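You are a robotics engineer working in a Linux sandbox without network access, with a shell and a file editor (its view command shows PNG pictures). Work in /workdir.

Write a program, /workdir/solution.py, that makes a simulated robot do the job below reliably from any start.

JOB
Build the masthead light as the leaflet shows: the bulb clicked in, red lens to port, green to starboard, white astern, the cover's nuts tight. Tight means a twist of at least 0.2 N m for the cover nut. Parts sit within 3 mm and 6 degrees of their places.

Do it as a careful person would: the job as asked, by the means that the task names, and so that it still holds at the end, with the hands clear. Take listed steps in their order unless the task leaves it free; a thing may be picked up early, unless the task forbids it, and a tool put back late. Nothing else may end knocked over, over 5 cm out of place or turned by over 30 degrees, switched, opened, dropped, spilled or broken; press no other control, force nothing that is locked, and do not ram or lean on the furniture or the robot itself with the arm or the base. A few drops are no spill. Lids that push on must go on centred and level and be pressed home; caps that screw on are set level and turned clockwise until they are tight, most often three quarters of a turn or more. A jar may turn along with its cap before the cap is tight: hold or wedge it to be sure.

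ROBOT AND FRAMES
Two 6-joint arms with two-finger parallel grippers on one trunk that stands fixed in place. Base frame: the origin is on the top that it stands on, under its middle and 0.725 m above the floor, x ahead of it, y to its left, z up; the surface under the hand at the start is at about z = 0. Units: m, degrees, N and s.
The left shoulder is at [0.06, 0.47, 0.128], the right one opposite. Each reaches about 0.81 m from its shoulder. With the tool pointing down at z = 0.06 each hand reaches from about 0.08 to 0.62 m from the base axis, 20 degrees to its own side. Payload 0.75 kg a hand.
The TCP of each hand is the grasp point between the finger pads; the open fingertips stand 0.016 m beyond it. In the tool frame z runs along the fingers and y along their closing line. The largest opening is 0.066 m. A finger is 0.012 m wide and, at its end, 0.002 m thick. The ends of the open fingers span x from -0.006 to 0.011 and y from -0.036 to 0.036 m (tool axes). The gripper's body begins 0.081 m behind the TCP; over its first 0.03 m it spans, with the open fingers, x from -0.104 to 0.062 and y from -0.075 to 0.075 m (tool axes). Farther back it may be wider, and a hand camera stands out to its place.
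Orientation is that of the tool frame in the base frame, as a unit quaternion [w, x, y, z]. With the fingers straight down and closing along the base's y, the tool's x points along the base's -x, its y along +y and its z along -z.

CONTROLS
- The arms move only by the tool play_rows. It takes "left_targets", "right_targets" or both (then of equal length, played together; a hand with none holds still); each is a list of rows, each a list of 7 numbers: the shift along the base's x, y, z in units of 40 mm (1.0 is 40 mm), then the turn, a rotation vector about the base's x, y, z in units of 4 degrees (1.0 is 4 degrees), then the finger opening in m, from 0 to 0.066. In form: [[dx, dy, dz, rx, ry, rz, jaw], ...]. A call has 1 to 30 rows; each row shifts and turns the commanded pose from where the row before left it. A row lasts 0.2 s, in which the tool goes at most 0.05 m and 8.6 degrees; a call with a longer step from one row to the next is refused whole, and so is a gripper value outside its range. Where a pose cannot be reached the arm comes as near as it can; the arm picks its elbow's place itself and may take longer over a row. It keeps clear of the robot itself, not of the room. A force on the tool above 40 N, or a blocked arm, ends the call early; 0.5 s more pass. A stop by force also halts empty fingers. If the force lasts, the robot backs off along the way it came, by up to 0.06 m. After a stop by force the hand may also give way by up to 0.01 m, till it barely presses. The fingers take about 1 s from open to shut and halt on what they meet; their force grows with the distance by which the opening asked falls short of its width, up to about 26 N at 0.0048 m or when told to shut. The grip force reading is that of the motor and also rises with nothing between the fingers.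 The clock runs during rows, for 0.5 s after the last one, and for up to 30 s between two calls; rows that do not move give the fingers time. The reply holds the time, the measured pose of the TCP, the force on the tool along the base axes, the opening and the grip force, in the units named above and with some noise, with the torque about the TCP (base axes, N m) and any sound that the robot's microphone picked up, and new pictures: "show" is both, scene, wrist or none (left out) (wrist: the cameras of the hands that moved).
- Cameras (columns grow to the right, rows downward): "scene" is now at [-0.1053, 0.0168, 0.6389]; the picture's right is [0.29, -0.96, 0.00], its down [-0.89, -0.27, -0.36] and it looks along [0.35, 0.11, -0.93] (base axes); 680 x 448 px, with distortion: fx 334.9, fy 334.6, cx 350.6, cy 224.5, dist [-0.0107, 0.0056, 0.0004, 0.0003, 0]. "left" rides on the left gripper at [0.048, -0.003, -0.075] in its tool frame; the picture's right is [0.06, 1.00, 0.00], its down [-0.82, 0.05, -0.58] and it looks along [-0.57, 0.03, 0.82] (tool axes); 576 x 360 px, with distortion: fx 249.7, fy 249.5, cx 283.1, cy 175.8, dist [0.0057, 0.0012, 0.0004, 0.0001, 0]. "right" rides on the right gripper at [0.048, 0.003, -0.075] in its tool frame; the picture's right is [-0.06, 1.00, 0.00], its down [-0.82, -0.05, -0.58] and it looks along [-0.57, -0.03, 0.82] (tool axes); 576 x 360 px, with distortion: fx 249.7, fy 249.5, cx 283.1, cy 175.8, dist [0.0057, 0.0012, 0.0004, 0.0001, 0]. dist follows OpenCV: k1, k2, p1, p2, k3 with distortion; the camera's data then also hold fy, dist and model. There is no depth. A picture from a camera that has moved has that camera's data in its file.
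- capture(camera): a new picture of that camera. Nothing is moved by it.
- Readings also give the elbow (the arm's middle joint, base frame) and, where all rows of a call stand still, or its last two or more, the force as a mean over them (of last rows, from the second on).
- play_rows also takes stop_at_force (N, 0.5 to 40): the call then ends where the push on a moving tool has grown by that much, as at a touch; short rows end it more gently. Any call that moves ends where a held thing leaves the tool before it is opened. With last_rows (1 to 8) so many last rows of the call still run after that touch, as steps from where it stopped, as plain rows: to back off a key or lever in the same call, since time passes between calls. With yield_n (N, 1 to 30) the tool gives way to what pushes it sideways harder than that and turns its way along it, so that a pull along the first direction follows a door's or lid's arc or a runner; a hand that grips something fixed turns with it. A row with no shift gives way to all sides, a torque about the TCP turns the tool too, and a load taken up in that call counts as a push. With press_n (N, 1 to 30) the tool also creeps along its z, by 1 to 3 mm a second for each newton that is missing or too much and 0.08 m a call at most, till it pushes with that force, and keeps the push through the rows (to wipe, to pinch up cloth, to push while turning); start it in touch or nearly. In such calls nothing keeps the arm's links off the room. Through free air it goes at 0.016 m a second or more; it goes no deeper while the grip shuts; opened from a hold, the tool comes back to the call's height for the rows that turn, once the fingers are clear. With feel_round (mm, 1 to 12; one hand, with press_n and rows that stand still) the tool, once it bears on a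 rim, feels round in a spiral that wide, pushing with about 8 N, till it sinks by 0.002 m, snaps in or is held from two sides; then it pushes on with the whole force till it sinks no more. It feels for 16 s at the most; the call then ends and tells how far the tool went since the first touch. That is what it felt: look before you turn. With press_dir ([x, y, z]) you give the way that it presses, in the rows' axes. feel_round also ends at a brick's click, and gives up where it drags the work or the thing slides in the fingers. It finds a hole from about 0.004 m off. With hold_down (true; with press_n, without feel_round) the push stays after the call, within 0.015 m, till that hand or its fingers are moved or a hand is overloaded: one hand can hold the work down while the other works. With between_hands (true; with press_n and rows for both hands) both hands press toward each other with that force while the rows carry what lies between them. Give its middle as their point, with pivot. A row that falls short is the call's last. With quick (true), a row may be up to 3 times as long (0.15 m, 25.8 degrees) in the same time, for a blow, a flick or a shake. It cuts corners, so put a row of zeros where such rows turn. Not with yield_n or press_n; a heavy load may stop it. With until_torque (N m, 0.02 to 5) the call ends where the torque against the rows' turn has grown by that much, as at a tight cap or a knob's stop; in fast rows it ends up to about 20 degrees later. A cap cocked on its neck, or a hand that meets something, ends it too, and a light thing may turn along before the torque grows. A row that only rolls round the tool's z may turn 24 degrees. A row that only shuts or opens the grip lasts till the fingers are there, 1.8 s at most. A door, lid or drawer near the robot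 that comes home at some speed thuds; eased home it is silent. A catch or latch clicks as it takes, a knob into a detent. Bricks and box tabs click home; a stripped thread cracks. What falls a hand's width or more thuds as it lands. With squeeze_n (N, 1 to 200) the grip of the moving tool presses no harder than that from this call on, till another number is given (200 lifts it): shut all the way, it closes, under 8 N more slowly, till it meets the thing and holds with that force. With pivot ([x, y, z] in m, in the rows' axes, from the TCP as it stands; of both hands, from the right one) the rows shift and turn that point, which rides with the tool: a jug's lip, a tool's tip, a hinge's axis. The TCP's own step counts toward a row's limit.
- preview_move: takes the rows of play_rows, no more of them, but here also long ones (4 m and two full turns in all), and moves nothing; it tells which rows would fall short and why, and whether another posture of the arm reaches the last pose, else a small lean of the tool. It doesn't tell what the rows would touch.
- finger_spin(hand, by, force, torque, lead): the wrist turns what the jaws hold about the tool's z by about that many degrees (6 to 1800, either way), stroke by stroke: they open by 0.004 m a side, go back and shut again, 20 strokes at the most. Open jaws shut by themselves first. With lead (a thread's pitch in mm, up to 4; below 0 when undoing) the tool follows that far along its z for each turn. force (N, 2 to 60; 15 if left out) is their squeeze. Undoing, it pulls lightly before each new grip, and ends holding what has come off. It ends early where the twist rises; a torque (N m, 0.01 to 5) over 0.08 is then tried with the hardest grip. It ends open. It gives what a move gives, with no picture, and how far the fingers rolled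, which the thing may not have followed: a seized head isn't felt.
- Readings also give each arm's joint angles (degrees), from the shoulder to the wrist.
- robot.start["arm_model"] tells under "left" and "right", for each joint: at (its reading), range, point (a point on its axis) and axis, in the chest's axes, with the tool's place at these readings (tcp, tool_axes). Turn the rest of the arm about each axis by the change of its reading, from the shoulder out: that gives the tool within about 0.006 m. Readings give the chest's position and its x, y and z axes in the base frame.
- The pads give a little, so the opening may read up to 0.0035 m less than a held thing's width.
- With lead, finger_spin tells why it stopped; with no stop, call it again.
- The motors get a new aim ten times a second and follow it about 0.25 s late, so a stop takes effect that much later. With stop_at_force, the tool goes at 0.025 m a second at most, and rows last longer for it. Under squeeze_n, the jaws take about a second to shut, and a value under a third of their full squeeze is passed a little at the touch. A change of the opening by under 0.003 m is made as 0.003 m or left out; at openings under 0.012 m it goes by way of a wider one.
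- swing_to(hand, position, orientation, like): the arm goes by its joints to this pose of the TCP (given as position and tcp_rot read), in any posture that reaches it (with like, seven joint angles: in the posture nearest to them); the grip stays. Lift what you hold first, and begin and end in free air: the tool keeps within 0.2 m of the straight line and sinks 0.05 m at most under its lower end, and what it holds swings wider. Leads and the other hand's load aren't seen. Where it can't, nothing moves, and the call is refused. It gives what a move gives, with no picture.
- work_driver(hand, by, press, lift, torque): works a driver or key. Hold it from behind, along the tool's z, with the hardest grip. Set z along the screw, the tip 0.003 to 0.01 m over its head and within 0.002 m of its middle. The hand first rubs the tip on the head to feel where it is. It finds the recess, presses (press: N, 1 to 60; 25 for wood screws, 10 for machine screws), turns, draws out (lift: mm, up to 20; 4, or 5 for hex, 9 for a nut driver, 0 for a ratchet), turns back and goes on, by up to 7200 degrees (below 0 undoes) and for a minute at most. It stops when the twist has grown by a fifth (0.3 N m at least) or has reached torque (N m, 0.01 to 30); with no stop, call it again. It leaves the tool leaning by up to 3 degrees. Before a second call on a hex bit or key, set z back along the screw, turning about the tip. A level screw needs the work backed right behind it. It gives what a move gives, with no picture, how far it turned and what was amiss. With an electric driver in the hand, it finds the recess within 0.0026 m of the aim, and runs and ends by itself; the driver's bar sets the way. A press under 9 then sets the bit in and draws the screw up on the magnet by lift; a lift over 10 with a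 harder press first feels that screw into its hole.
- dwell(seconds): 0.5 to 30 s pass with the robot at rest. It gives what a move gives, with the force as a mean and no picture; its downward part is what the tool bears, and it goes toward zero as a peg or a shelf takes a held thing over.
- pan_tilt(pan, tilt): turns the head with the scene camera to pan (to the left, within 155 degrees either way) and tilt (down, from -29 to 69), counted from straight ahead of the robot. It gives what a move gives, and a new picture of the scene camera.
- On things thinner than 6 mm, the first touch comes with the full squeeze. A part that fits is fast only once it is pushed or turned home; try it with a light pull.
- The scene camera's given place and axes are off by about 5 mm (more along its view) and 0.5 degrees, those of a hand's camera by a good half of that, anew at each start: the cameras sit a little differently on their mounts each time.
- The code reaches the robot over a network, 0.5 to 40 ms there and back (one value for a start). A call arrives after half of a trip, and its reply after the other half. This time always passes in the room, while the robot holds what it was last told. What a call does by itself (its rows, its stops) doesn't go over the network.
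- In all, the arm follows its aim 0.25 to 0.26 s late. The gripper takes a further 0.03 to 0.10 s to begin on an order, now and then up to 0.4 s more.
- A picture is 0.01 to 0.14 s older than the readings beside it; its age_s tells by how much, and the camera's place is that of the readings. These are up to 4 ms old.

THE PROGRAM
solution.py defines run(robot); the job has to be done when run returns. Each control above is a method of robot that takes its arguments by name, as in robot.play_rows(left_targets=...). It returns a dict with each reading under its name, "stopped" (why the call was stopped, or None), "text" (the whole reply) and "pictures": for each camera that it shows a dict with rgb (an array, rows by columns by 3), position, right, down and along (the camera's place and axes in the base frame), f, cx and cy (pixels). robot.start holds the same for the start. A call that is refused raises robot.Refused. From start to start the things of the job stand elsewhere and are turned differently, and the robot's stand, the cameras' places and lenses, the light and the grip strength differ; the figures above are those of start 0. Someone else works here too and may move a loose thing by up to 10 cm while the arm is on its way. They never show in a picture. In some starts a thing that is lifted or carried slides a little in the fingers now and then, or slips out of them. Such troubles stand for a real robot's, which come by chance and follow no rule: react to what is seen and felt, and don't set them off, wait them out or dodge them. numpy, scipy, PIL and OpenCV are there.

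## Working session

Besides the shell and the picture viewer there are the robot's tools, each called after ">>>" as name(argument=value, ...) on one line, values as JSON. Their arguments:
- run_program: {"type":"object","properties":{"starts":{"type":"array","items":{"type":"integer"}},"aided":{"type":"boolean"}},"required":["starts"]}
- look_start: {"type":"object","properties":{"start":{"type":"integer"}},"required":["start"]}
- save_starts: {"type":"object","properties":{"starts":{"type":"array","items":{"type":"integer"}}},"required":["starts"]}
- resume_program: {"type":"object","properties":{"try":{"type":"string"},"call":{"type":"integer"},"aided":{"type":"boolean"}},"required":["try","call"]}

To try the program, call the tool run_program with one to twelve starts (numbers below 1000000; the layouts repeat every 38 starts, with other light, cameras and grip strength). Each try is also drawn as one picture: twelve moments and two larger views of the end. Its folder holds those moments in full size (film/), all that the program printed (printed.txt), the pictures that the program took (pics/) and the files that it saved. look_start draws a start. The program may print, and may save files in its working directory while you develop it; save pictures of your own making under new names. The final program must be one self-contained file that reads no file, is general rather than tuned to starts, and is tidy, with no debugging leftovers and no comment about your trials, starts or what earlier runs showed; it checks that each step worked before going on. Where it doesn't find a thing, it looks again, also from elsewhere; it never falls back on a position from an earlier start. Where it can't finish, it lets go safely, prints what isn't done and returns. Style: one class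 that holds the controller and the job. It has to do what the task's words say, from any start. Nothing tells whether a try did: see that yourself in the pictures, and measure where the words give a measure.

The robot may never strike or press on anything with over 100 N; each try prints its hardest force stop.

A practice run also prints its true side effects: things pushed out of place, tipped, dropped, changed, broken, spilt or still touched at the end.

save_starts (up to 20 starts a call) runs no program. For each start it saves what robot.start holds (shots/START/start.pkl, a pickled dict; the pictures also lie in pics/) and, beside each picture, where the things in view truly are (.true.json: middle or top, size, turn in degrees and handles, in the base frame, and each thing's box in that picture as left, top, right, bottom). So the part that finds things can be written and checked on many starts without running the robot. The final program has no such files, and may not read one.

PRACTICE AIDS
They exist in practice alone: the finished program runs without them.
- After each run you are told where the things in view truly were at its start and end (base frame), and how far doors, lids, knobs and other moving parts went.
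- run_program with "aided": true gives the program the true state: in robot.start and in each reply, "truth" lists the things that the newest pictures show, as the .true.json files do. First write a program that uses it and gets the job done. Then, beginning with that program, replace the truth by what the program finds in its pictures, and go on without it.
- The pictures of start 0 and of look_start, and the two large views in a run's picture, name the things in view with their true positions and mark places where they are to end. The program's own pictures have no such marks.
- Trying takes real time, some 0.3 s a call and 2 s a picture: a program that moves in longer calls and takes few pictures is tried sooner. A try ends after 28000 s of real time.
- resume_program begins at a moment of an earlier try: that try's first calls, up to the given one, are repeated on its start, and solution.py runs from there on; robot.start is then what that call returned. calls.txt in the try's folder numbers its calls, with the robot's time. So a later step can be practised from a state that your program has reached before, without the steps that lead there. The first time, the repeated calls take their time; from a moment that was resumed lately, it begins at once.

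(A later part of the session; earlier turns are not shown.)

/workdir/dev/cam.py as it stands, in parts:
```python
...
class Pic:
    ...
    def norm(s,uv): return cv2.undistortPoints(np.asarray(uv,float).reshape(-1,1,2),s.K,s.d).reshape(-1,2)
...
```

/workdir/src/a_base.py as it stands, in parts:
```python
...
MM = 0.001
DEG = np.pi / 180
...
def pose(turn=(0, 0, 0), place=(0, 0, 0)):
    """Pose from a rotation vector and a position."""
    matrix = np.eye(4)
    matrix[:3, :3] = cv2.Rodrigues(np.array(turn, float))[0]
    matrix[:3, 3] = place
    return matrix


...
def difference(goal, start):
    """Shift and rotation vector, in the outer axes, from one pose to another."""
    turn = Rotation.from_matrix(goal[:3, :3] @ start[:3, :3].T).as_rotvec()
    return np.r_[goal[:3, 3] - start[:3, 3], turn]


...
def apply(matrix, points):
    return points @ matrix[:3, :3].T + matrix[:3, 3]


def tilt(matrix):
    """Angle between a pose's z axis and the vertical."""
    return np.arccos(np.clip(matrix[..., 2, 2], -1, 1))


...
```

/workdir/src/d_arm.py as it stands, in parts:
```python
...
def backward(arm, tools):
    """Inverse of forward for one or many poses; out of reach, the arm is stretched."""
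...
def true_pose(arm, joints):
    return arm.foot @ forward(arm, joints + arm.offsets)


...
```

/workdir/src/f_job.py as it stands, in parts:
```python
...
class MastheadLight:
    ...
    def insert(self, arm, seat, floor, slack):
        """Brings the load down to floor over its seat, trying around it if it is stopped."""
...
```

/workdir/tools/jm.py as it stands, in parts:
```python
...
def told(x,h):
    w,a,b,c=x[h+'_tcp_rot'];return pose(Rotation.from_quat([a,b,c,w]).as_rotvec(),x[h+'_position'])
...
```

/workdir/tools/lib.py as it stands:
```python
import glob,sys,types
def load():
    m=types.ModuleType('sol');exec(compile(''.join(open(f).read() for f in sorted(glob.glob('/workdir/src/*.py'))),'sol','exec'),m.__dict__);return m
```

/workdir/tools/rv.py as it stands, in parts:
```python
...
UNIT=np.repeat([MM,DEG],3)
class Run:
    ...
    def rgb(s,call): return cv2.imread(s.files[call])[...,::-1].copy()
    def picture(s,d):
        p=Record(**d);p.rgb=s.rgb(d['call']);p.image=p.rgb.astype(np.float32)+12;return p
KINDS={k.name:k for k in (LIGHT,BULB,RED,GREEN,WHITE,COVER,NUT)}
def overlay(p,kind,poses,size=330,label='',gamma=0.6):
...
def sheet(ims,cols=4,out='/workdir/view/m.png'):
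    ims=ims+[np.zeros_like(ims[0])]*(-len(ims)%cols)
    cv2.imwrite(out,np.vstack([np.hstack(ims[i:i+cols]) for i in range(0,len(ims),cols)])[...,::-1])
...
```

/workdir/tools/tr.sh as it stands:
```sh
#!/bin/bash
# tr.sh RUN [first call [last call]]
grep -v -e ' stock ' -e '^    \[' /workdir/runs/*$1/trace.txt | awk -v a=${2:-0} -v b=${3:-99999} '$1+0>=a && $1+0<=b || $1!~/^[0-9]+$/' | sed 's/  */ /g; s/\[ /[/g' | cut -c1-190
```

```bash
cd /workdir; tools/tr.sh 018_start1 40 | grep -v -e ' settle ' -e '^ *File' -e '\^' | cut -c1-165 | head -70; echo; tools/tr.sh 018_start4 50 66 | cut -c1-165| head -12
```

```text
 47 57 cal left [138 83 20 85 135 80 142 67 30 61 81 141 229] median 1.32 
 47 57 cal left [659 871 300 406 573 514 654 412 151 623 777 730 2270] median 0.63 
 47 57 light 0.9840561423374162 (379.3 96.1 0.2 y-0.4 t0.0)
 51 82 leg bulb left cost 0.26 grasp (456.0 284.0 40.0 y120.0 t180.0) stop None
 55 90 inspect bulb score 0.74 support 0.69 rest 0 (453.2 281.8 0.0 y0.0 t0.0) T [452, 286, 22] y39.0 t0 foot 0.0
 58 93 inspect bulb score 0.76 support 0.60 rest 0 (453.7 281.5 0.0 y0.0 t0.0) T [452, 286, 22] y39.0 t0 foot 0.0
 61 98 grip 0.0192 [0.43 -0.35 -0.81 -0.04 0.06 -0.21]
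 66 104 load support 0.82 0.85 [0.59 1.03 0.78 -0.49 3.87 0.02] (378.2 96.6 149.8 y10.3 t4.2) T [377, 100, 172] y49.0 t0 foot 0.15
 69 106 load support 0.80 0.79 [0.05 0.14 -0.1 -0.15 0.03 0.01] (378.5 95.5 122.8 y10.8 t0.4) T [377, 100, 145] y50.0 t4 foot 0.122
 72 112 entry [0. 0.] T [377, 100, 87] y50.0 t4 foot 0.064
 73 113 lower [-0.08 -0.42 11.79 0.24 0.41 -0.01] want 12.6 [-0.5, -0.2, 2.9] 
 74 114 lower [-0.19 0.09 10.05 0.35 0.34 -0.14] want 10.2 [0.7, -1.1, 4.3] 
 75 114 lower [0.42 -0.3 8.12 0.46 0.29 -0.12] want 7.8 [-0.3, -0.1, 3.2] 
 76 115 lower [0.22 -0.13 5.84 0.56 0.51 0.15] want 5.4 [-0.7, 0.2, 2.1] 
 77 116 lower [0.44 -0.11 4.63 0.52 0.4 0.08] want 3.0 [1.8, -1.8, 3.6] 
 78 117 pushed [0.23 -0.05 0.94 0.78 0.66 0.2 ] [-2.6, 4.3, 4.6] 
 79 118 press 8 [0.16 -0.04 0.46 0.63 0.59 0.06] [3.7, -5.8, 10.6] 
 80 119 press 11 [0.08 0.18 0.47 0.43 0.43 0.15] [1.3, -0.6, 11.6] 
 81 120 HEARD snap
 81 120 press 14 [0.32 0.39 -0.41 0.27 0.36 0.02] [-3.5, 4.9, 18.1] snap
 87 126 seated support 0.88 [-1.53 2.6 5.24 2.1 -0.11 -0.12] T [378, 100, 72] y50.0 t0 foot 0.05
 92 133 leg red lens left cost 0.08 grasp (242.1 507.5 44.0 y166.0 t180.0) stop None
 96 140 inspect red lens score 0.84 support 0.77 rest 0 (241.0 507.0 0.0 y72.6 t0.0) T [238, 504, 25] y73.0 t0 foot 0.0
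 98 142 inspect red lens score 0.85 support 0.73 rest 0 (240.9 506.5 0.0 y72.6 t0.0) T [238, 504, 25] y73.0 t0 foot 0.0
 105 151 grip 0.0032 [0.52 0.1 -0.01 -0.31 0.12 -0.17]
 110 158 load support 0.71 0.77 [0.01 0.66 0.46 0.25 0.27 1.44] (405.6 136.6 143.6 y54.5 t0.3) T [401, 135, 169] y54.0 t0 foot 0.143
 113 160 load support 0.71 0.73 [-0.09 0.11 0.75 -0.14 0.02 -0.33] (405.0 134.6 119.3 y56.5 t0.1) T [400, 133, 145] y56.0 t0 foot 0.12
 116 166 entry [0. 0.] T [398, 130, 87] y55.0 t0 foot 0.062
 117 167 lower [1.38 -0.58 9.14 0.03 0.27 0.26] want 8.2 [-0.8, 0.8, 3.2] 
 118 168 lower [1.29 -0.56 7.82 -0.01 0.15 -0.07] want 5.5 [3.0, -3.7, 2.3] 
 119 169 lower [0.16 0.02 1.78 0.49 0.94 -0.06] want 2.7 [-5.8, 5.7, -0.4] 
 120 170 lower [1.1 -0.57 1. 0.35 0.86 -0.04] want 0.0 [0.4, 0.7, 2.7] 
 121 171 pushed [1.51 -0.59 -0.38 0.38 0.96 -0.03] [-4.6, 3.9, 4.8] 
 122 171 load support 0.69 0.73 [-0.14 0.17 0.87 -0.02 0.07 -1.13] (403.4 130.8 49.0 y57.0 t1.1) T [399, 129, 75] y55.0 t1 foot 0.05
 122 171 before release [0.35 -0.91 -1.21 1.09 0.21 1.09]
 127 177 seated support 0.82 [0.32 -0.72 0.74 0.44 -0.02 -0.85] T [399, 129, 75] y55.0 t0 foot 0.05
 132 184 leg green lens left cost 0.13 grasp (484.2 243.6 44.0 y170.0 t180.0) stop None
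 136 192 inspect green lens score 0.83 support 0.79 rest 0 (479.0 242.6 0.0 y87.2 t0.0) T [477, 240, 25] y87.0 t0 foot 0.0
 138 193 inspect green lens score 0.84 support 0.74 rest 0 (479.0 242.2 0.0 y87.3 t0.0) T [477, 240, 25] y87.0 t0 foot 0.0
 141 199 grip 0.0032 [-0.59 0.82 -0.62 -0.18 -0.08 0.2 ]
 146 208 load support 0.68 0.68 [0.05 -0.29 2.99 0.13 0.29 1.47] (404.9 58.7 143.0 y-58.1 t0.7) T [400, 69, 170] y-59.0 t0 foot 0.145
 148 210 load support 0.68 0.72 [0.1 0.14 0.76 0.07 0.24 -0.52] (405.0 56.8 117.7 y-56.0 t0.5) T [400, 67, 146] y-57.0 t0 foot 0.121
 158 221 entry [0. 0.] T [398, 72, 90] y-58.0 t1 foot 0.064
 159 222 lower [1.2 0.43 9.87 -0.23 0.4 0.03] want 8.2 [-4.1, 6.9, -1.3] 
 160 223 lower [1.19 0.52 9.45 -0.11 0.43 0.05] want 5.5 [1.0, 0.1, 4.0] 
 162 224 load support 0.73 0.73 [0.17 0.49 -1.92 -0.6 0.01 -0.05] (402.4 61.6 66.4 y-56.4 t0.6) T [398, 72, 93] y-57.0 t1 foot 0.067
 172 234 entry [0. 0.] T [397, 72, 87] y-57.0 t1 foot 0.061
 173 235 lower [1.56 0.25 8.41 -0.18 0.68 0.17] want 8.2 [-5.3, 10.2, -0.4] 
 174 236 lower [1.77 0.48 5.19 -0.17 1.03 0.2 ] want 5.5 [-4.1, 8.7, -0.6] 
 175 237 lower [1.78 0.26 4.73 -0.21 1.14 0.06] want 2.7 [-5.1, 8.8, 0.6] 
 176 238 lower [1.69 0.33 2.2 -0.46 1.18 0.13] want 0.0 [8.5, -7.6, 2.9] 
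 177 239 pushed [1. -0.38 -0.59 0.23 0.57 0.17] [0.4, 1.5, 2.7] 
 178 239 load support 0.63 0.77 [-0.66 0.75 6.19 -0.87 0.84 -3.51] (401.6 60.4 43.2 y-52.9 t0.5) T [397, 71, 76] y-57.0 t1 foot 0.051
 178 239 before release [1.11 -0.38 -6.8 0.56 -0.3 3.68]
 178 239 MISHAP the green lens is beside its seat []
 180 242 Traceback (most recent call last):
 try: job.run()
 self.do_step(kind, self.light.pose @ seat)
 self.clear_hand(arm)
 self.put_down(arm, stops[grasp_costs(arm, part.kind, stops @ inv(part.held), obstacles).argmin()])
 return (costs + 0.8 * (np.pi - tilt(tools)) + 0.04 * abs(joints[:, 5]) + 0.3 * abs(joints[:, 3])
 ~~~~~~~~~~~~~~~~~~~~~~~~~~~~~~~~~~~~~~~~~~~~~~~~~~~~~~~~~~~~~~~~~~~~~~~~~~~~~~~~~~~~~~~~
 + 1.5 * ramp(length, 0.57, REACH) ** 2 + 10 * norm(kind.grasps[:, :2, 3], axis=1))
ValueError: operands could not be broadcast together with shapes (49,) (54,) 

 180 242 cpu 49.384220064

 51 83 leg bulb left cost 0.01 grasp (400.0 198.0 40.0 y140.0 t180.0) stop None
 55 92 inspect bulb score 0.75 support 0.80 rest 0 (398.5 196.9 0.0 y0.0 t0.0) T [404, 194, 22] y-88.0 t0 foot 0.0
 56 94 settle [1.3] [-0.84 -0.91 0.33 0.19 0.17 -0.08] sag [-0.13 -0.08 0.57]
 57 94 inspect bulb score 0.78 support 0.77 rest 0 (398.5 196.7 0.0 y0.0 t0.0) T [404, 194, 22] y-88.0 t0 foot 0.0
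 59 97 settle [1.1] [0.47 -0.07 -0.99 -0.07 0.01 -0. ] sag [-0.08 -0.17 0.58]
 60 99 grip 0.0196 [-0.93 0.21 -0.2 0.02 -0.15 0. ]
 65 104 load support 0.72 0.73 [0.46 0.36 1.6 -0.24 3.8 0.01] (316.9 50.5 144.8 y-18.0 t4.2) T [322, 48, 168] y-106.0 t0 foot 0.146
 65 104 MISHAP the bulb has slid in the fingers []
 65 104 Traceback (most recent call last):
 File "solution.py", line 1267, in run
 try: job.run()
 ~~~~~~~^^
```

```bash
cd /workdir && for r in 018_start3 018_start5; do tools/tr.sh $r 40 | grep -e entry -e seated -e MISHAP -e 'before rel' -e blocked -e 'pushed' -e HEARD | cut -c1-125; done; grep -h ' settle ' runs/018_start3/trace.txt | cut -c1-120 | sed 's/  */ /g' | head -30
```

```text
 75 122 entry [0. 0.] T [379, 100, 85] y95.0 t0 foot 0.063
 86 132 entry [0. 0.] T [379, 101, 85] y95.0 t1 foot 0.063
 94 139 entry [1.1 0. ] T [380, 101, 86] y95.0 t1 foot 0.064
 104 148 entry [0.55 0.95] T [379, 102, 86] y95.0 t1 foot 0.064
 112 156 entry [-0.55 0.95] T [379, 102, 86] y95.0 t0 foot 0.064
 118 161 pushed [-0.45 -1.26 2.51 0.38 0.27 0.14] [-4.1, 4.5, 2.2] 
 121 164 HEARD snap
 127 170 seated support 0.92 [-0.66 0.35 3.18 -0.54 -0.47 -0.16] T [378, 100, 72] y95.0 t0 foot 0.05
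 163 225 entry [0. 0.] T [397, 132, 89] y55.0 t1 foot 0.064
 168 230 pushed [-0.07 -0.7 -2.54 0.84 0.71 -0.01] [-3.7, 3.1, 0.7] 
 169 230 before release [0.2 -0.96 -2.42 -0.41 -1.09 -0.13]
 174 236 seated support 0.84 [-0.38 0.13 -0.1 0.4 -0.46 -1.26] T [397, 130, 75] y55.0 t0 foot 0.05
 206 285 entry [0. 0.] T [398, 70, 88] y-55.0 t1 foot 0.062
 211 290 pushed [0.2 -0.18 -1.05 0.26 0.3 -0. ] [0.1, -1.6, 2.5] 
 212 290 before release [0.13 0.53 -1.68 1.75 0.12 -2.32]
 217 297 seated support 0.90 [0.75 0.51 -0.59 0.15 -0.97 1.1 ] T [398, 71, 75] y-55.0 t0 foot 0.05
 241 336 entry [0. 0.] T [347, 100, 87] y-180.0 t0 foot 0.062
 246 341 pushed [-0.59 -1.1 0.1 0.79 -0.07 0.04] [3.2, -3.9, 4.5] 
 247 341 before release [0.4 0.48 -0.22 -0.81 0.2 -0.27]
 252 348 seated support 0.78 [0.34 -0.48 1.79 -0.36 0.21 0.85] T [346, 100, 75] y-179.0 t0 foot 0.05
 319 445 pushed [-0.09 0.23 1.19 -0.39 -0.02 0.16] [-1.6, -4.1, 9.4] 
 348 491 entry [0. 0.] T [379, 100, 127] y-90.0 t1 foot 0.117
 363 506 entry [0. 0.] T [379, 100, 126] y-90.0 t1 foot 0.116
 372 516 entry [1.1 0. ] T [380, 100, 127] y-91.0 t0 foot 0.117
 383 527 entry [0.55 0.95] T [380, 101, 128] y-90.0 t1 foot 0.118
 396 540 entry [-0.55 0.95] T [379, 101, 128] y-90.0 t0 foot 0.118
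 404 547 pushed [-0.07 -1.05 1.87 -0.12 -0.18 -0.11] [4.6, -5.9, 12.8] 
 405 547 before release [-0.58 -0.1 1.89 -0.35 -0.11 -0.24]
 410 554 seated support 0.92 [0.87 -0.36 1.85 0.02 -0.18 0.05] T [379, 100, 110] y-90.0 t0 foot 0.101
 438 597 entry [0. 0.] T [421, 101, 130] y-130.0 t0 foot 0.119
 442 601 pushed [-0.54 -0.41 7.11 0.22 0.12 -0.1 ] [-8.3, 8.9, 0.6] 
 498 714 seated support 0.91 [0.34 0.17 1.77 -0.7 -1.51 0.24] T [420, 100, 118] y-27.0 t0 foot 0.107
 529 758 entry [0. 0.] T [362, 61, 128] y-148.0 t1 foot 0.117
 533 761 pushed [-0.57 -0.17 7.12 0.51 0.08 -0.15] [6.2, -8.4, 8.0] 
 586 871 seated support 0.87 [-0.43 -0.06 0.22 -0.18 1.4 0.11] T [362, 61, 118] y-45.0 t0 foot 0.107
 617 909 pushed [0.17 0.43 0.02 -0.38 0.28 0.03] [-0.4, -5.3, 8.1] 
 627 925 MISHAP the nut is not where it was seen [('cover nut', [0.171, -0.006, 0.012], 26.0, 9)]
 657 968 entry [0. 0.] T [363, 139, 132] y-151.0 t1 foot 0.12
 661 972 pushed [1.48 -1.81 9.15 -0.21 -0.3 0.15] [4.0, -4.9, 11.6] 
 670 980 entry [0. 0.] T [363, 139, 130] y-151.0 t1 foot 0.118
 674 983 pushed [-1.2 -0.2 7.19 0.6 0.12 0.03] [-4.0, 4.4, 9.3] 
 726 1088 seated support 0.89 [-0.75 0.53 1.63 -0.31 -0.52 0.22] T [362, 139, 118] y-45.0 t0 foot 0.107
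 79 121 entry [0. 0.] T [377, 101, 88] y-105.0 t4 foot 0.065
 88 130 HEARD snap
 94 136 seated support 0.87 [-1.89 2.56 4.09 2.17 1.07 -0.09] T [378, 100, 72] y-105.0 t0 foot 0.05
 122 175 entry [0. 0.] T [397, 130, 89] y55.0 t0 foot 0.064
 137 190 entry [0. 0.] T [397, 131, 90] y55.0 t1 foot 0.065
 142 194 pushed [0.4 -0.11 -1.34 -0.12 0.65 0.12] [4.8, -4.3, 2.7] 
 143 194 before release [-0.15 -0.58 -2.37 -0.02 0.35 0.86]
 148 202 seated support 0.79 [0.14 -0.61 0.95 -0.08 -1.03 -1.45] T [397, 129, 75] y55.0 t0 foot 0.05
 178 242 pushed [0.48 -0.26 -1.67 0.55 0.96 0.63] [-0.3, 0.3, 2.9] 
 208 281 entry [0. 0.] T [397, 71, 88] y-55.0 t1 foot 0.063
 219 292 entry [0. 0.] T [398, 70, 88] y-55.0 t1 foot 0.063
 228 301 entry [1.1 0. ] T [399, 71, 90] y-55.0 t1 foot 0.064
 244 316 entry [0.55 0.95] T [396, 71, 89] y-55.0 t1 foot 0.063
 257 329 entry [-0.55 0.95] T [397, 71, 90] y-55.0 t2 foot 0.064
 262 334 pushed [-0.37 -0.93 -2.07 1.12 -0.22 -0.27] [-7.4, 7.8, 0.7] 
 263 334 before release [-1.2 0.07 -1.83 0.95 0.69 -0.3 ]
 268 341 seated support 0.85 [-0.05 -0.27 -0.33 -0.3 -0.95 -0.36] T [397, 70, 75] y-56.0 t0 foot 0.05
 291 380 entry [0. 0.] T [345, 100, 88] y-179.0 t1 foot 0.063
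 296 385 pushed [0.12 0.01 -0.92 0.66 0.42 -0.18] [-2.6, 4.4, 3.1] 
 297 385 before release [-0.19 -0.53 -2.75 -0.37 -0.09 -2.14]
 302 392 seated support 0.79 [-0.73 -0.74 1.46 -0.49 0.05 1.14] T [345, 100, 75] y-179.0 t0 foot 0.05
 331 437 entry [0. 0.] T [377, 100, 127] y-90.0 t0 foot 0.117
 339 445 pushed [0.48 0.21 1.82 0.15 0.41 -0.07] [-1.3, 1.9, 5.8] 
 340 445 before release [0.32 0.02 1.95 0.84 -0.07 -0.98]
 345 452 seated support 0.91 [-0.81 0.28 1.73 -0.14 -0.46 -0.04] T [377, 100, 110] y-90.0 t0 foot 0.101
 371 494 entry [0. 0.] T [421, 100, 132] y105.0 t1 foot 0.12
 375 498 pushed [0.06 -0.15 5.18 0.34 0.6 0.01] [-3.0, 3.5, 3.1] 
 422 608 seated support 0.92 [0.44 0.54 1.97 -0.07 -0.91 -0.39] T [421, 100, 118] y-173.0 t0 foot 0.107
 490 704 pushed [-0.09 -0. 0.09 -0.26 0.35 0.12] [0.0, -0.7, 1.6] 
 518 746 entry [0. 0.] T [362, 62, 129] y-30.0 t2 foot 0.117
 522 750 pushed [0.31 -1.38 6.19 0.18 -0.02 -0.13] [-0.5, -0.4, 6.0] 
 576 862 seated support 0.85 [-0.41 -0.68 0.37 -0.4 1.23 -0.06] T [362, 61, 118] y78.0 t0 foot 0.107
 602 898 pushed [1.12 0.64 -0.35 -0.18 -0.19 -0.11] [0.7, 2.2, 11.1] 
 629 938 entry [0. 0.] T [361, 141, 131] y-2.0 t1 foot 0.12
 633 942 pushed [0.16 -1.12 6.24 0.35 0.31 -0.18] [-0.9, 1.7, 4.3] 
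 688 1056 seated support 0.86 [-0.42 -0.17 1.07 -0.57 0.29 -0.1 ] T [362, 139, 118] y96.0 t0 foot 0.107
 58 100 settle [1.8, 1.4, 0.5] [-0.27 -0.26 -0.38 0.04 -0.07 -0.15] sag [-0.09 -0.2 0.37]
 63 106 settle [1.3, 1.0, 0.8] [ 0.37 -0.52 0.44 -0.43 -0.18 0.08] sag [-0.07 0.19 0.21]
 70 115 settle [1.4] [-0.85 0.6 0.88 -0.07 0.01 -0.09] sag [-0.01 0.19 0.2 ]
 75 122 settle [1.7, 1.5, 1.4, 1.1] [ 0.12 -0.02 1.08 0.26 0.02 -0.17] sag [-0.04 0.1 0.38]
 86 132 settle [1.1, 1.7, 1.6, 1.0, 0.7, 0.3] [ 0.16 -0.1 0.22 -0.1 -0.19 -0.05] sag [-0.08 0.27 0.4 ]
 94 139 settle [0.5, 0.5, 0.6] [ 0.26 -0.21 -0.48 -0.09 0.09 0.01] sag [-0.05 0.22 0.43]
 104 148 settle [1.8, 1.4, 1.2, 0.7, 0.8] [ 0.01 -0.16 -0.77 -0.32 0.13 -0.14] sag [0.03 0.42 0.28]
 112 156 settle [1.3, 0.4] [-0.09 -0.25 0.32 0.23 0.2 0.02] sag [0.01 0.16 0.57]
 138 192 settle [0.9] [-0.3 0.09 0.83 0.21 0.08 -0.03] sag [-0.02 -0.02 0.55]
 145 200 settle [1.0, 1.3, 1.1, 1.0, 0.7] [-0.19 0.24 -0.63 -0.14 0. 0.14] sag [-0.02 0.05 0.37]
 152 213 settle [2.5] [-0.57 -0.05 2.44 -0.17 -0.04 -0.1 ] sag [-0.01 0.15 0.48]
 163 225 settle [2.9, 0.9, 1.0, 0.9, 0.8, 0.9, 0.9, 0.6, 1.4] [ 1.04 -1.31 0.36 -0.44 -0.59 0.02] sag [-0.05 0.25 
 185 256 settle [1.0, 0.9] [ 0.91 0.2 -0.05 -0.21 0.2 0.04] sag [ 0.23 -0.05 0.46]
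 189 261 settle [1.9, 0.7] [ 0.01 0.02 -0.73 0.12 -0.26 0.1 ] sag [ 0.13 -0.06 0.35]
 197 275 settle [3.6, 1.9] [-0.27 0.4 1.88 -0.1 -0.07 0.05] sag [0.01 0.52 0.1 ]
 206 285 settle [1.3, 1.2, 2.4, 0.8, 0.8, 1.0, 0.9, 0.6] [-0.04 -0.14 0.57 0.1 0.15 0.02] sag [0.04 0.36 0.28]
 228 314 settle [2.9, 1.1] [ 0.02 -0.69 0.84 -0.2 -0.22 0.17] sag [-0.02 0.12 0.03]
 231 319 settle [0.2] [ 0.21 0.02 -0. -0.07 -0. -0.05] sag [0. 0.11 0.04]
 239 332 settle [1.6, 0.7] [ 0.06 -0.64 -0.38 -0.21 -0.11 -0.09] sag [-0.02 0.02 0.31]
 241 336 settle [0.6] [ 0.06 0.1 -0.59 0.02 -0.12 0.29] sag [-0.04 0.03 0.21]
 301 421 settle [0.9] [-0.69 -0.51 0.28 -0.11 0.33 -0.25] sag [ 0.03 -0.02 0.48]
 306 428 settle [1.3, 0.8, 0.3] [ 0.02 0.31 -0.14 -0.03 0.11 0.25] sag [ 0.03 -0.12 0.63]
 315 441 settle [1.2, 0.7] [ 0.07 0.66 0.21 0.26 0.2 -0.16] sag [0.08 0.01 0.41]
 332 467 settle [2.4, 2.6, 1.8] [ 0.27 0.46 1.67 -0.08 0.33 0.14] sag [0.12 0.28 0.25]
 336 473 settle [2.0, 1.1] [-0.17 0.14 -1.06 0.12 -0.37 -0.02] sag [0.01 0.23 0.2 ]
 344 486 settle [4.2, 1.4] [ 0.36 0.07 1.33 -0.02 -0.19 0.06] sag [-0.02 0.37 0.49]
 348 491 settle [2.2, 1.4, 0.6] [ 0.06 0.07 -0.55 0.06 -0.18 -0.03] sag [-0.07 0.26 0.36]
 363 506 settle [0.9, 2.3, 1.1, 0.8, 1.4, 1.2, 1.4, 1.0, 1.6] [ 0.54 0.01 0.93 -0.2 -0.32 0.04] sag [-0.06 0.26 
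 372 516 settle [1.6, 1.1, 1.2, 0.7, 0.4] [ 0.26 -0.16 -0.21 -0.12 -0.13 0.21] sag [-0.05 0.23 0.39]
 383 527 settle [2.1, 0.8, 1.3, 1.1, 0.6, 0.6, 0.6] [ 0.36 -0.2 -0.5 -0.32 0.29 -0.05] sag [0.08 0.32 0.31]
```

```bash
cd /workdir && tools/tr.sh 018_start3 75 121 | grep -e lower -e entry -e load| cut -c1-125 | head -16;  tools/tr.sh 018_start3 340 405 | grep -e lower -e entry -e load| cut -c1-125; tools/tr.sh 018_start5 160 262 | grep -e lower -e entry -e load -e leg| cut -c1-135
```

```text
 75 122 entry [0. 0.] T [379, 100, 85] y95.0 t0 foot 0.063
 76 122 lower [-0.02 0.02 13.82 -0.26 -0.02 0.17] want 12.6 [-2.6, 3.9, 0.9] 
 77 123 lower [-0.13 -0.18 11.82 -0.11 0.03 0.17] want 10.2 [-4.8, 3.9, 4.5] 
 78 124 lower [-0.13 -0.18 11.82 -0.11 0.03 0.17] want 7.8 [-1.3, 1.5, 9.3] 
 80 125 load support 0.80 0.80 [-0.25 -0.03 0.13 0.11 -0.3 0.01] (372.6 103.6 65.7 y70.2 t0.2) T [378, 102, 86] y95.0 t1 foot
 86 132 entry [0. 0.] T [379, 101, 85] y95.0 t1 foot 0.063
 87 133 lower [0.54 -0.4 13.18 -0.05 0.13 0. ] want 12.6 [-6.2, 7.9, -1.0] 
 88 134 lower [0.64 -0.7 12.58 -0. -0.02 0. ] want 10.2 [-3.1, 2.7, 3.4] 
 89 134 lower [0.54 -0.7 12.48 0. -0.02 0.15] want 7.8 [-0.8, 2.1, 7.6] 
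 91 135 load support 0.78 0.78 [-0.01 0.01 -0.01 -0.01 -0.02 0.01] (373.5 102.7 66.7 y70.1 t0.2) T [379, 101, 87] y95.0 t1 fo
 94 139 entry [1.1 0. ] T [380, 101, 86] y95.0 t1 foot 0.064
 95 140 lower [0.94 -1.09 13.88 -0.11 -0.25 -0.01] want 12.6 [-1.0, 2.3, 1.9] 
 96 141 lower [0.64 -0.5 13.39 0.14 0.01 -0.01] want 10.2 [-6.6, 7.6, 1.5] 
 97 142 lower [0.64 -0.5 13.29 0.14 0.01 -0.01] want 7.8 [-5.9, 6.0, 5.5] 
 99 143 load support 0.77 0.77 [0.07 0.05 0. -0.08 0.11 0. ] (374.6 102.9 67.6 y70.0 t0.6) T [380, 101, 88] y95.0 t1 foot 0.0
 104 148 entry [0.55 0.95] T [379, 102, 86] y95.0 t1 foot 0.064
 342 482 load support 0.92 0.92 [0.78 -0.42 -1.15 0.23 0.11 -2.33] (377.2 105.1 161.3 y2.3 t0.7) T [382, 103, 169] y-87.0 t1 
 345 486 load support 0.92 0.92 [0. -0.02 -0.01 0.03 0.01 -0.08] (374.2 102.2 120.7 y-0.2 t0.2) T [379, 100, 128] y-90.0 t1 f
 348 491 entry [0. 0.] T [379, 100, 127] y-90.0 t1 foot 0.117
 349 492 lower [0.94 -1.07 18.95 -0.28 0.03 0.03] want 16.3 [0.9, -0.8, 2.9] 
 350 493 lower [0.53 -0.97 16.85 -0.06 0.18 0.03] want 13.6 [-1.2, 1.3, 6.1] 
 351 494 lower [0.53 -0.97 16.75 -0.37 -0.1 0.15] want 10.9 [4.0, -6.6, 10.2] 
 353 495 load support 0.90 0.91 [-0.14 -0.16 -0.11 0.01 0.24 -0.52] (374.3 101.7 120.3 y0.4 t0.2) T [379, 100, 128] y-89.0 t0
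 363 506 entry [0. 0.] T [379, 100, 126] y-90.0 t1 foot 0.116
 364 507 lower [0.76 -0.51 17.86 0.02 -0.05 -0.03] want 16.3 [-1.0, 1.4, 0.4] 
 365 508 lower [0.56 -0.8 17.36 0.13 -0.03 -0.04] want 13.6 [0.6, -1.5, 7.8] 
 367 509 load support 0.91 0.91 [0.32 0. 0.15 -0.23 0.02 -0.52] (375.5 101.5 122.3 y0.2 t0.1) T [380, 100, 130] y-90.0 t0 foo
 372 516 entry [1.1 0. ] T [380, 100, 127] y-91.0 t0 foot 0.117
 373 516 lower [0.44 -0.74 17.41 0.02 0.01 0.25] want 16.3 [-3.0, 4.2, -0.1] 
 374 517 lower [0.54 -0.84 17.11 0.02 0.01 0.03] want 13.6 [0.2, -0.3, 6.0] 
 376 518 load support 0.91 0.91 [-0.02 0. -0.01 0.01 0.1 -0.15] (375.2 101.0 122.2 y-0.1 t0.1) T [380, 99, 130] y-90.0 t1 foo
 383 527 entry [0.55 0.95] T [380, 101, 128] y-90.0 t1 foot 0.118
 384 528 lower [0.63 -0.51 17.9 0.22 -0.41 0.17] want 16.3 [-3.5, 4.6, -0.2] 
 385 529 lower [0.93 -0.71 17. 0.1 -0.43 0.17] want 13.6 [5.0, -5.2, 10.0] 
 386 530 lower [0.93 -0.71 17. 0.1 -0.43 0.17] want 10.9 [4.3, -4.7, 12.3] 
 388 530 load support 0.91 0.91 [-0.01 0.04 0.04 -0.13 -0.41 0.08] (375.4 103.5 120.8 y-0.2 t0.2) T [380, 101, 129] y-90.0 t1
 396 540 entry [-0.55 0.95] T [379, 101, 128] y-90.0 t0 foot 0.118
 397 541 lower [-0.01 -0.05 18.97 -0.18 0.28 -0.02] want 16.3 [-0.7, 1.3, 1.7] 
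 398 542 lower [0.09 -0.96 15.88 -0.09 0.52 0.1 ] want 13.6 [-0.7, 1.7, 0.4] 
 399 543 lower [-0.13 -0.45 12.28 0.05 0.3 -0.01] want 10.9 [5.8, -6.3, 2.6] 
 400 544 lower [0.27 -0.56 10.18 0.15 0.43 0.1 ] want 8.1 [-4.4, 4.4, -0.5] 
 401 544 lower [-0.15 -0.76 5.98 0.05 0.3 -0.24] want 5.4 [6.1, -7.5, 2.0] 
 402 545 lower [-0.15 -0.36 4.98 0.17 0.32 0.11] want 2.7 [-3.7, 5.2, -1.1] 
 403 546 lower [0.04 -1.16 1.98 -0.03 0.06 -0.11] want 0.0 [4.9, -5.5, 2.3] 
 405 547 load support 0.90 0.90 [-0.03 -0.06 -0.02 -0.2 -0.13 0.13] (373.8 102.0 102.0 y-0.6 t0.4) T [379, 100, 110] y-90.0 t
 171 234 load support 0.79 0.81 [0.61 0.88 1.93 0.1 1.06 -1.76] (321.5 366.5 45.0 y-88.2 t0.4) T [324, 376, 73] y-89.0 t1 foot 0.047
 175 239 lower [0.78 0.03 5.77 0.23 0.21 0.02] want 5.3 [0.8, 0.0, 3.6] 
 176 240 lower [0.89 -0.36 2.86 0.29 0.44 0.25] want 2.7 [-2.4, 0.8, 1.4] 
 177 241 lower [0.28 -0.37 1.35 0.35 0.66 0.14] want 0.0 [-1.1, 0.9, 2.0] 
 184 249 leg green lens left cost 0.10 grasp (322.2 366.0 44.0 y180.0 t180.0) stop None
 200 271 load support 0.84 0.85 [-1.72 1.8 2.39 -0.09 0.78 -2.59] (401.0 60.5 142.3 y-53.9 t0.6) T [400, 69, 169] y-53.0 t1 foot 0.144
 202 273 load support 0.84 0.84 [-0.03 -0.06 0.59 0.09 0.04 0.21] (402.3 57.7 118.3 y-56.6 t0.2) T [401, 66, 146] y-56.0 t1 foot 0.12
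 208 281 entry [0. 0.] T [397, 71, 88] y-55.0 t1 foot 0.063
 209 282 lower [0.06 -0.53 9.43 0.24 0.03 -0.05] want 8.2 [-5.7, 6.3, 0.0] 
 210 283 lower [0.16 -0.64 7.43 0.21 0.14 0.07] want 5.5 [-5.8, 7.9, -0.9] 
 211 284 lower [0.36 -0.84 7.23 0.24 0.03 0.07] want 2.7 [0.9, -0.3, 3.2] 
 213 285 load support 0.83 0.83 [0.02 -0.07 -0.16 0.04 -0.04 -0.08] (399.1 61.6 62.7 y-56.3 t0.4) T [398, 70, 90] y-55.0 t1 foot 0.064
 219 292 entry [0. 0.] T [398, 70, 88] y-55.0 t1 foot 0.063
 220 293 lower [-0.27 0.11 10.39 0.15 -0.17 0.04] want 8.2 [-3.6, 4.5, -0.3] 
 221 294 lower [-0.18 -0.1 7.28 0.34 0. 0.15] want 5.5 [-3.9, 5.0, 0.4] 
 222 295 lower [1.13 -1.49 7.01 -0.04 -0.34 0.15] want 2.7 [1.2, -1.4, 3.7] 
 224 296 load support 0.82 0.82 [-0.01 0.04 0.05 0.02 -0. -0.12] (400.4 62.2 62.3 y-56.0 t0.3) T [399, 70, 90] y-55.0 t1 foot 0.064
 228 301 entry [1.1 0. ] T [399, 71, 90] y-55.0 t1 foot 0.064
 229 302 lower [1.62 -1.42 10.36 -0.25 -0.53 0.15] want 8.2 [-4.9, 4.5, 0.8] 
 230 303 lower [0.32 -0.44 6.56 -0.12 -0.14 0.17] want 5.5 [2.3, -2.9, 3.1] 
 231 304 lower [0.32 -0.54 5.76 -0.04 0. 0.28] want 2.7 [-1.7, 2.3, 2.9] 
 232 304 lower [0.92 -1.04 4.97 -0.23 -0.17 0.28] want 0.0 [1.3, -0.7, 6.5] 
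 234 305 load support 0.83 0.84 [-0.06 -0. 0.11 -0.07 -0.06 0.14] (400.9 62.0 59.2 y-56.0 t0.2) T [399, 70, 87] y-55.0 t1 foot 0.061
 244 316 entry [0.55 0.95] T [396, 71, 89] y-55.0 t1 foot 0.063
 245 317 lower [-1.63 -0.93 11.69 0.51 -0.82 0.01] want 8.2 [-2.6, 2.2, 2.1] 
 246 318 lower [-0.54 -1.03 7.16 0.88 -0.84 -0.09] want 5.5 [-8.3, 9.1, -2.3] 
 247 319 lower [-0.64 -1.03 7.06 0.88 -0.84 -0.09] want 2.7 [-1.9, 2.6, 1.6] 
 249 320 load support 0.83 0.83 [0.01 -0.23 0.3 0.41 0.07 0.19] (398.6 62.7 62.8 y-56.8 t1.2) T [397, 71, 91] y-55.0 t2 foot 0.064
 257 329 entry [-0.55 0.95] T [397, 71, 90] y-55.0 t2 foot 0.064
 258 330 lower [-0.64 -0.91 10.87 0.56 -0.37 -0.08] want 8.2 [-0.1, -3.1, 4.3] 
 259 331 lower [-0.35 -1.21 6.76 0.78 -0.31 0.04] want 5.5 [0.1, -2.8, 3.8] 
 260 332 lower [-0.45 -1.22 5.16 0.78 -0.31 -0.07] want 2.7 [-0.6, -0.8, 2.4] 
 261 332 lower [-0.46 -1.32 2.64 0.92 -0.39 -0.06] want 0.0 [5.8, -9.5, 3.4] 
```

```bash
cd /workdir && python - <<'E'
import sys;sys.path.insert(0,'tools')
from rv import *
ims=[]
for nm,calls in (('018_start1',(66,110,146,178)),('018_start4',(65,)),('018_start3',(80,)),('018_start5',(171,200))):
    r=Run(nm)
    for c in calls:
        f=[f for f in r.fits if f['call']==c][0 if c!=178 else 1]
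        ims.append(overlay(r.picture(f['pictures'][-1]),KINDS[f['kind']],[f['where'],f['result'][0]],380,'%s %d %.2f'%(nm,c,f['result'][1])))
sheet(ims,4)
E
```

```text
(no output)
```

View /workdir/view/m.png

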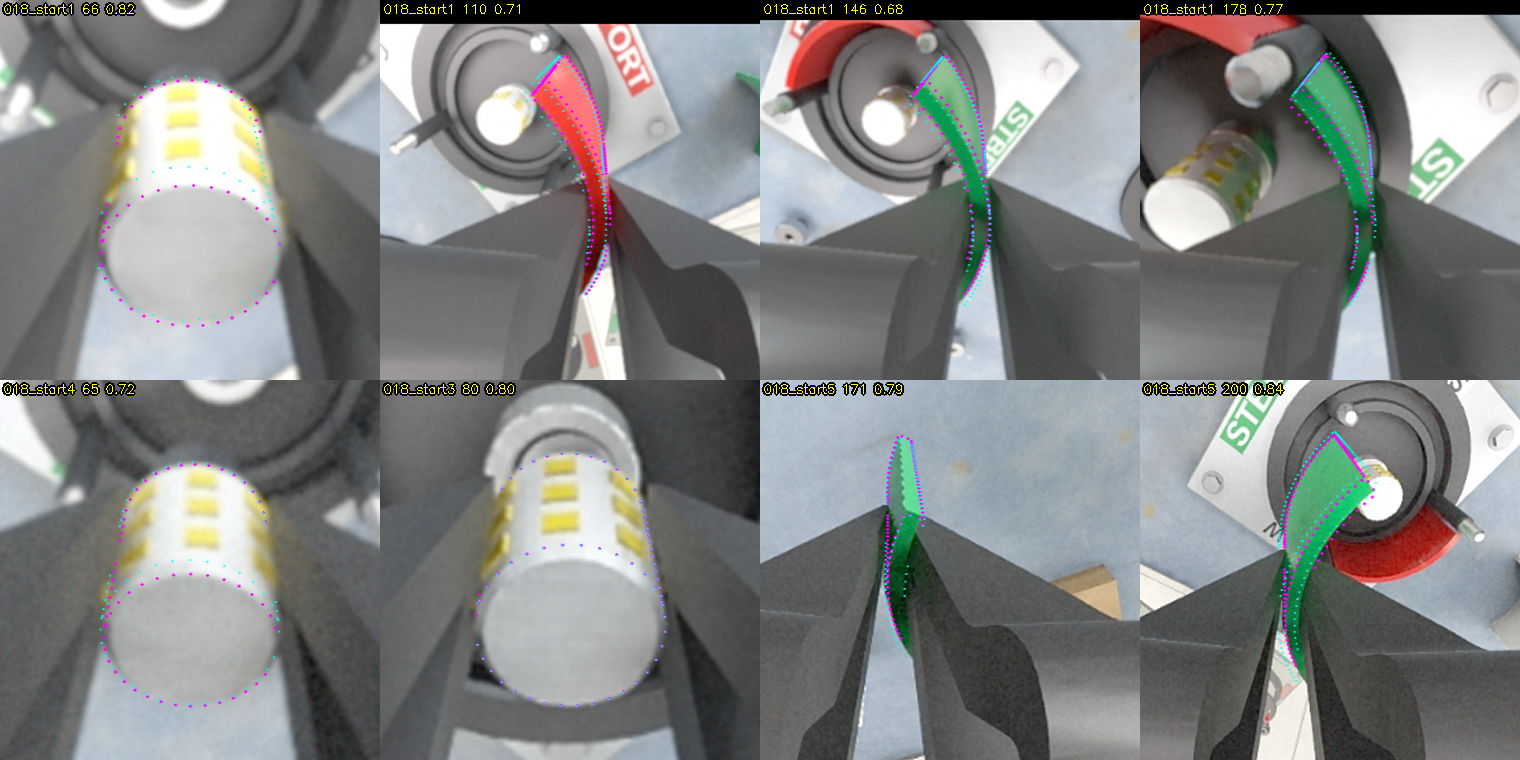

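```bash
cd /workdir && cat > tools/slides.py <<'E'
"""slides.py runs...: true changes of a held part relative to the tool"""
import sys;sys.path.insert(0,'/workdir/tools')
from rv import *
from jm import told
def held(r):
    for a in r.arms:
        a=Record(**a);name=None
        for i,(n,kw,x) in enumerate(r.log):
            if n!='play_rows' or a.side+'_targets' not in kw: continue
            if kw[a.side+'_targets'][-1][6]>0: name=None;continue
            T=true_pose(a,backward(a,told(x,a.side)))
            c=[t for t in x['truth'] if t['name']==name or name is None]
            if not c: continue
            t=min(c,key=lambda t:norm(t['centre']-apply(T,np.array([0,0,.015]))))
            yield a,i+1,name is None,t,T,x
            name=t['name']
if __name__=='__main__':
  for nm in sys.argv[1:]:
    for a,call,first,t,T,x in held(Run(nm)):
        v=np.r_[(t['centre']-T[:3,3])/MM,t['tilt']]
        if not first and (abs(v[2]-last[2])>1.8 or abs(v[3]-last[3])>2 or norm((v-last)[:2])>2 and norm(T[:2,3]-L[:2,3])<.03): print(nm,call,t['name'],'change',v-last,'tool z %.0f->%.0f moved %.0f lean %.0f'%(L[2,3]/MM,T[2,3]/MM,norm(T[:3,3]-L[:3,3])/MM,180-tilt(T)/DEG),x[a.side+'_grip_width'],(x['stopped'] or '')[:60])
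        last,L=v,T
E
python tools/slides.py 013_start0 013_start1 013_start2 018_start1 018_start3 018_start4 018_start5 | sed 's/  */ /g'; tools/tr.sh 018_start3 608 632 | cut -c1-150
```

```text
013_start0 204 white lens change [ 2.52 5.25 5.37 31. ] tool z 168->119 moved 50 lean 2 0.0061 
013_start0 205 white lens change [ -1.82 -0.89 -2.24 -12. ] tool z 119->111 moved 11 lean 0 0.0043 
013_start0 206 white lens change [ 0.01 -1.97 -1.45 -13. ] tool z 111->106 moved 9 lean 1 0.0036 
013_start0 207 white lens change [-0.07 0.33 0.64 -5. ] tool z 106->103 moved 3 lean 1 0.0036 
013_start0 290 light cover change [ 0.1 -2.04 -1.16 6. ] tool z 46->186 moved 140 lean 5 0.0227 
013_start0 291 light cover change [-1.49 2.06 1.81 -6. ] tool z 186->190 moved 222 lean 1 0.0227 
013_start0 331 cover nut change [ 0.19 -2.28 0.05 11. ] tool z 48->198 moved 150 lean 11 0.0238 
013_start0 332 cover nut change [ -1.06 1.35 0.76 -11. ] tool z 198->191 moved 178 lean 0 0.0238 
013_start0 457 cover nut change [-0.61 -2.09 -0.09 0. ] tool z 46->191 moved 145 lean 1 0.0238 
013_start0 567 cover nut change [-1.6 -1.22 -0.94 0. ] tool z 44->190 moved 146 lean 0 0.0238 
013_start1 105 red lens change [ 0.35 -0.9 1.32 9. ] tool z 168->105 moved 64 lean 1 0.0032 
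013_start1 112 red lens change [-0.53 0. 0.26 -3. ] tool z 106->105 moved 2 lean 3 0.0032 
013_start1 122 red lens change [-0.15 -0.07 0.21 -3. ] tool z 104->103 moved 2 lean 2 0.0032 
013_start1 237 green lens change [ 3.92 3.48 2.64 29. ] tool z 166->117 moved 50 lean 1 0.0044 
013_start1 286 green lens change [-0.21 0.4 0.45 3. ] tool z 107->104 moved 3 lean 2 0.0044 
013_start1 370 green lens change [-0.91 0.12 -0.43 -3. ] tool z 107->104 moved 5 lean 3 0.0036 
013_start1 371 green lens change [-0.11 -0.89 -0.93 -6. ] tool z 104->102 moved 5 lean 3 0.0032 
013_start2 126 red lens change [ 0.61 -0.29 4.59 22. ] tool z 166->124 moved 42 lean 1 0.0046 
013_start2 136 red lens change [-0.98 1.19 -0.1 -3. ] tool z 105->105 moved 2 lean 1 0.004 
013_start2 157 red lens change [-1.27 0.59 0.36 -3. ] tool z 106->104 moved 4 lean 6 0.0034 
013_start2 468 cover nut change [ 19.51 -9.41 -170. 66. ] tool z 44->191 moved 147 lean 0 0.0 stopped in row 6 (left hand): the held thing left the tool; 
018_start1 67 led bulb change [ 0.97 -1.11 0.22 4. ] tool z 189->160 moved 29 lean 4 0.0192 
018_start3 523 cover nut change [ 1.08 -1.36 0.19 9. ] tool z 43->190 moved 147 lean 10 0.0237 
018_start3 524 cover nut change [ -1.21 1.08 0.02 -10. ] tool z 190->186 moved 115 lean 0 0.0237 
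018_start3 707 cover nut change [-1.4 -1.7 -0.39 0. ] tool z 130->129 moved 2 lean 0 0.0237 
018_start3 309 light cover change [-1.96 -1. -0.47 1. ] tool z 43->183 moved 140 lean 1 0.0228 
018_start3 606 cover nut change [-1.52 -1.48 0.67 0. ] tool z 42->188 moved 146 lean 1 0.0234 
018_start5 68 led bulb change [ 0.5 -0.93 -0.19 3. ] tool z 188->161 moved 27 lean 3 0.0195 
018_start5 362 cover nut change [ 0.52 -0.03 -0.7 6. ] tool z 40->190 moved 150 lean 6 0.0238 
018_start5 363 cover nut change [-0.63 0.53 -0.19 -5. ] tool z 190->188 moved 248 lean 1 0.0238 
018_start5 593 cover nut change [ 0.07 0.4 -0.71 5. ] tool z 41->188 moved 148 lean 5 0.0232 
018_start5 594 cover nut change [-0.33 -0.71 0.67 -5. ] tool z 188->189 moved 330 lean 0 0.0232 
fingers rolled: 24.0
strokes: 2
stopped: the twist at the wrist rose to the torque asked for [-0.77 -0.46 20.2 ] T [420, 100, 118] y-27.0 t0 foot 0.107
fingers rolled: 11.0
strokes: 2
stopped: the twist at the wrist rose to the torque asked for [-0.18 4.27 22.31] T [362, 61, 118] y-45.0 t0 foot 0.107
 610 901 load support 0.79 0.79 [-0.38 -0.51 0.08 -0.11 -0.83 -0.08] (160.1 -59.4 69.8 y30.3 t0.8) T [166, -60, 81] y28.0 t0 foot 0.07
 613 905 settle [1.4, 1.4, 1.1] [-0.19 0.86 -0.71 -0. -0.12 0.23] sag [-0.07 -0.11 0.48]
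 614 906 lower [-0.32 0.64 5.11 0.03 0.28 0.28] want 5.3 [0.0, -3.9, 2.1] 
 615 907 lower [0.38 0.33 3.51 -0.16 0.15 -0.14] want 2.7 [-1.3, -2.7, 2.5] 
 616 908 lower [0.17 0.33 0.02 -0.38 0.28 0.03] want 0.0 [-0.6, -6.1, 4.6] 
 617 909 pushed [0.17 0.43 0.02 -0.38 0.28 0.03] [-0.4, -5.3, 8.1] 
 623 918 leg nut left cost 0.01 grasp (160.0 -58.0 23.0 y100.0 t180.0) stop None
 627 925 inspect nut score 0.00 support 0.02 rest 0 (159.1 -59.0 0.0 y0.0 t0.0) T [171, -6, 12] y26.0 t9 foot -0.002
 627 925 MISHAP the nut is not where it was seen [('cover nut', [0.171, -0.006, 0.012], 26.0, 9)]
 632 933 leg nut left cost 0.01 grasp (168.0 8.0 23.0 y100.0 t180.0) stop None
fingers rolled: 11.0
strokes: 2
stopped: the twist at the wrist rose to the torque asked for [-1.33 -0.06 21.02] T [362, 139, 118] y-45.0 t0 foot 0.107
```

```bash
cd /workdir && python - <<'E'
import sys;sys.path.insert(0,'tools')
from rv import *
ims=[]
for nm,c,i in (('018_start1',110,0),('018_start1',178,0),('013_start0',122,0)):
    r=Run(nm)
    f=[f for f in r.fits if f['call']==c][i]
    p=r.picture(f['pictures'][-1])
    ims.append(overlay(p,KINDS[f['kind']],[f['result'][0]],1000,'%s %d %.2f'%(nm,c,f['result'][1]))[100:900,270:730])
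    a=Record(**r.arms[0]);print(nm,difference(a.camera,a.told_camera)/UNIT,a.offsets/DEG,p.focal,p.centre,p.distortion,p.rgb.shape, (inv(p.pose@inv(a.camera))@f['result'][0])[:3].round(4).tolist())
sheet(ims,3)
E
```

```text
018_start1 [-3.32 -1.67  5.45 -0.33  0.01  0.25] [-1.48 -0.45  0.25  5.4  -0.46  4.37] [249.7 249.5] [282.6 175.3] [0.01 0.   0.   0.   0.  ] (360, 576, 3) [[-0.0223, 0.9997, -0.0067, 0.0027], [0.9998, 0.0223, -0.0013, 0.0008], [-0.0011, -0.0067, -1.0, 0.0445]]
018_start1 [-3.32 -1.67  5.45 -0.33  0.01  0.25] [-1.48 -0.45  0.25  5.4  -0.46  4.37] [249.7 249.5] [282.6 175.3] [0.01 0.   0.   0.   0.  ] (360, 576, 3) [[-0.0098, 0.9999, -0.0083, 0.0018], [0.9999, 0.0097, -0.0128, 0.0013], [-0.0127, -0.0085, -0.9999, 0.0452]]
013_start0 [-0.56 -1.08 -0.39  0.4   0.54 -0.32] [-0.07  0.37 -1.1  -0.26 -2.85  2.6 ] [249.7 249.5] [282.6 175.3] [0.01 0.   0.   0.   0.  ] (360, 576, 3) [[0.0061, 0.9999, -0.0093, 0.0024], [1.0, -0.0061, -0.0017, 0.0003], [-0.0018, -0.0092, -1.0, 0.0429]]
```

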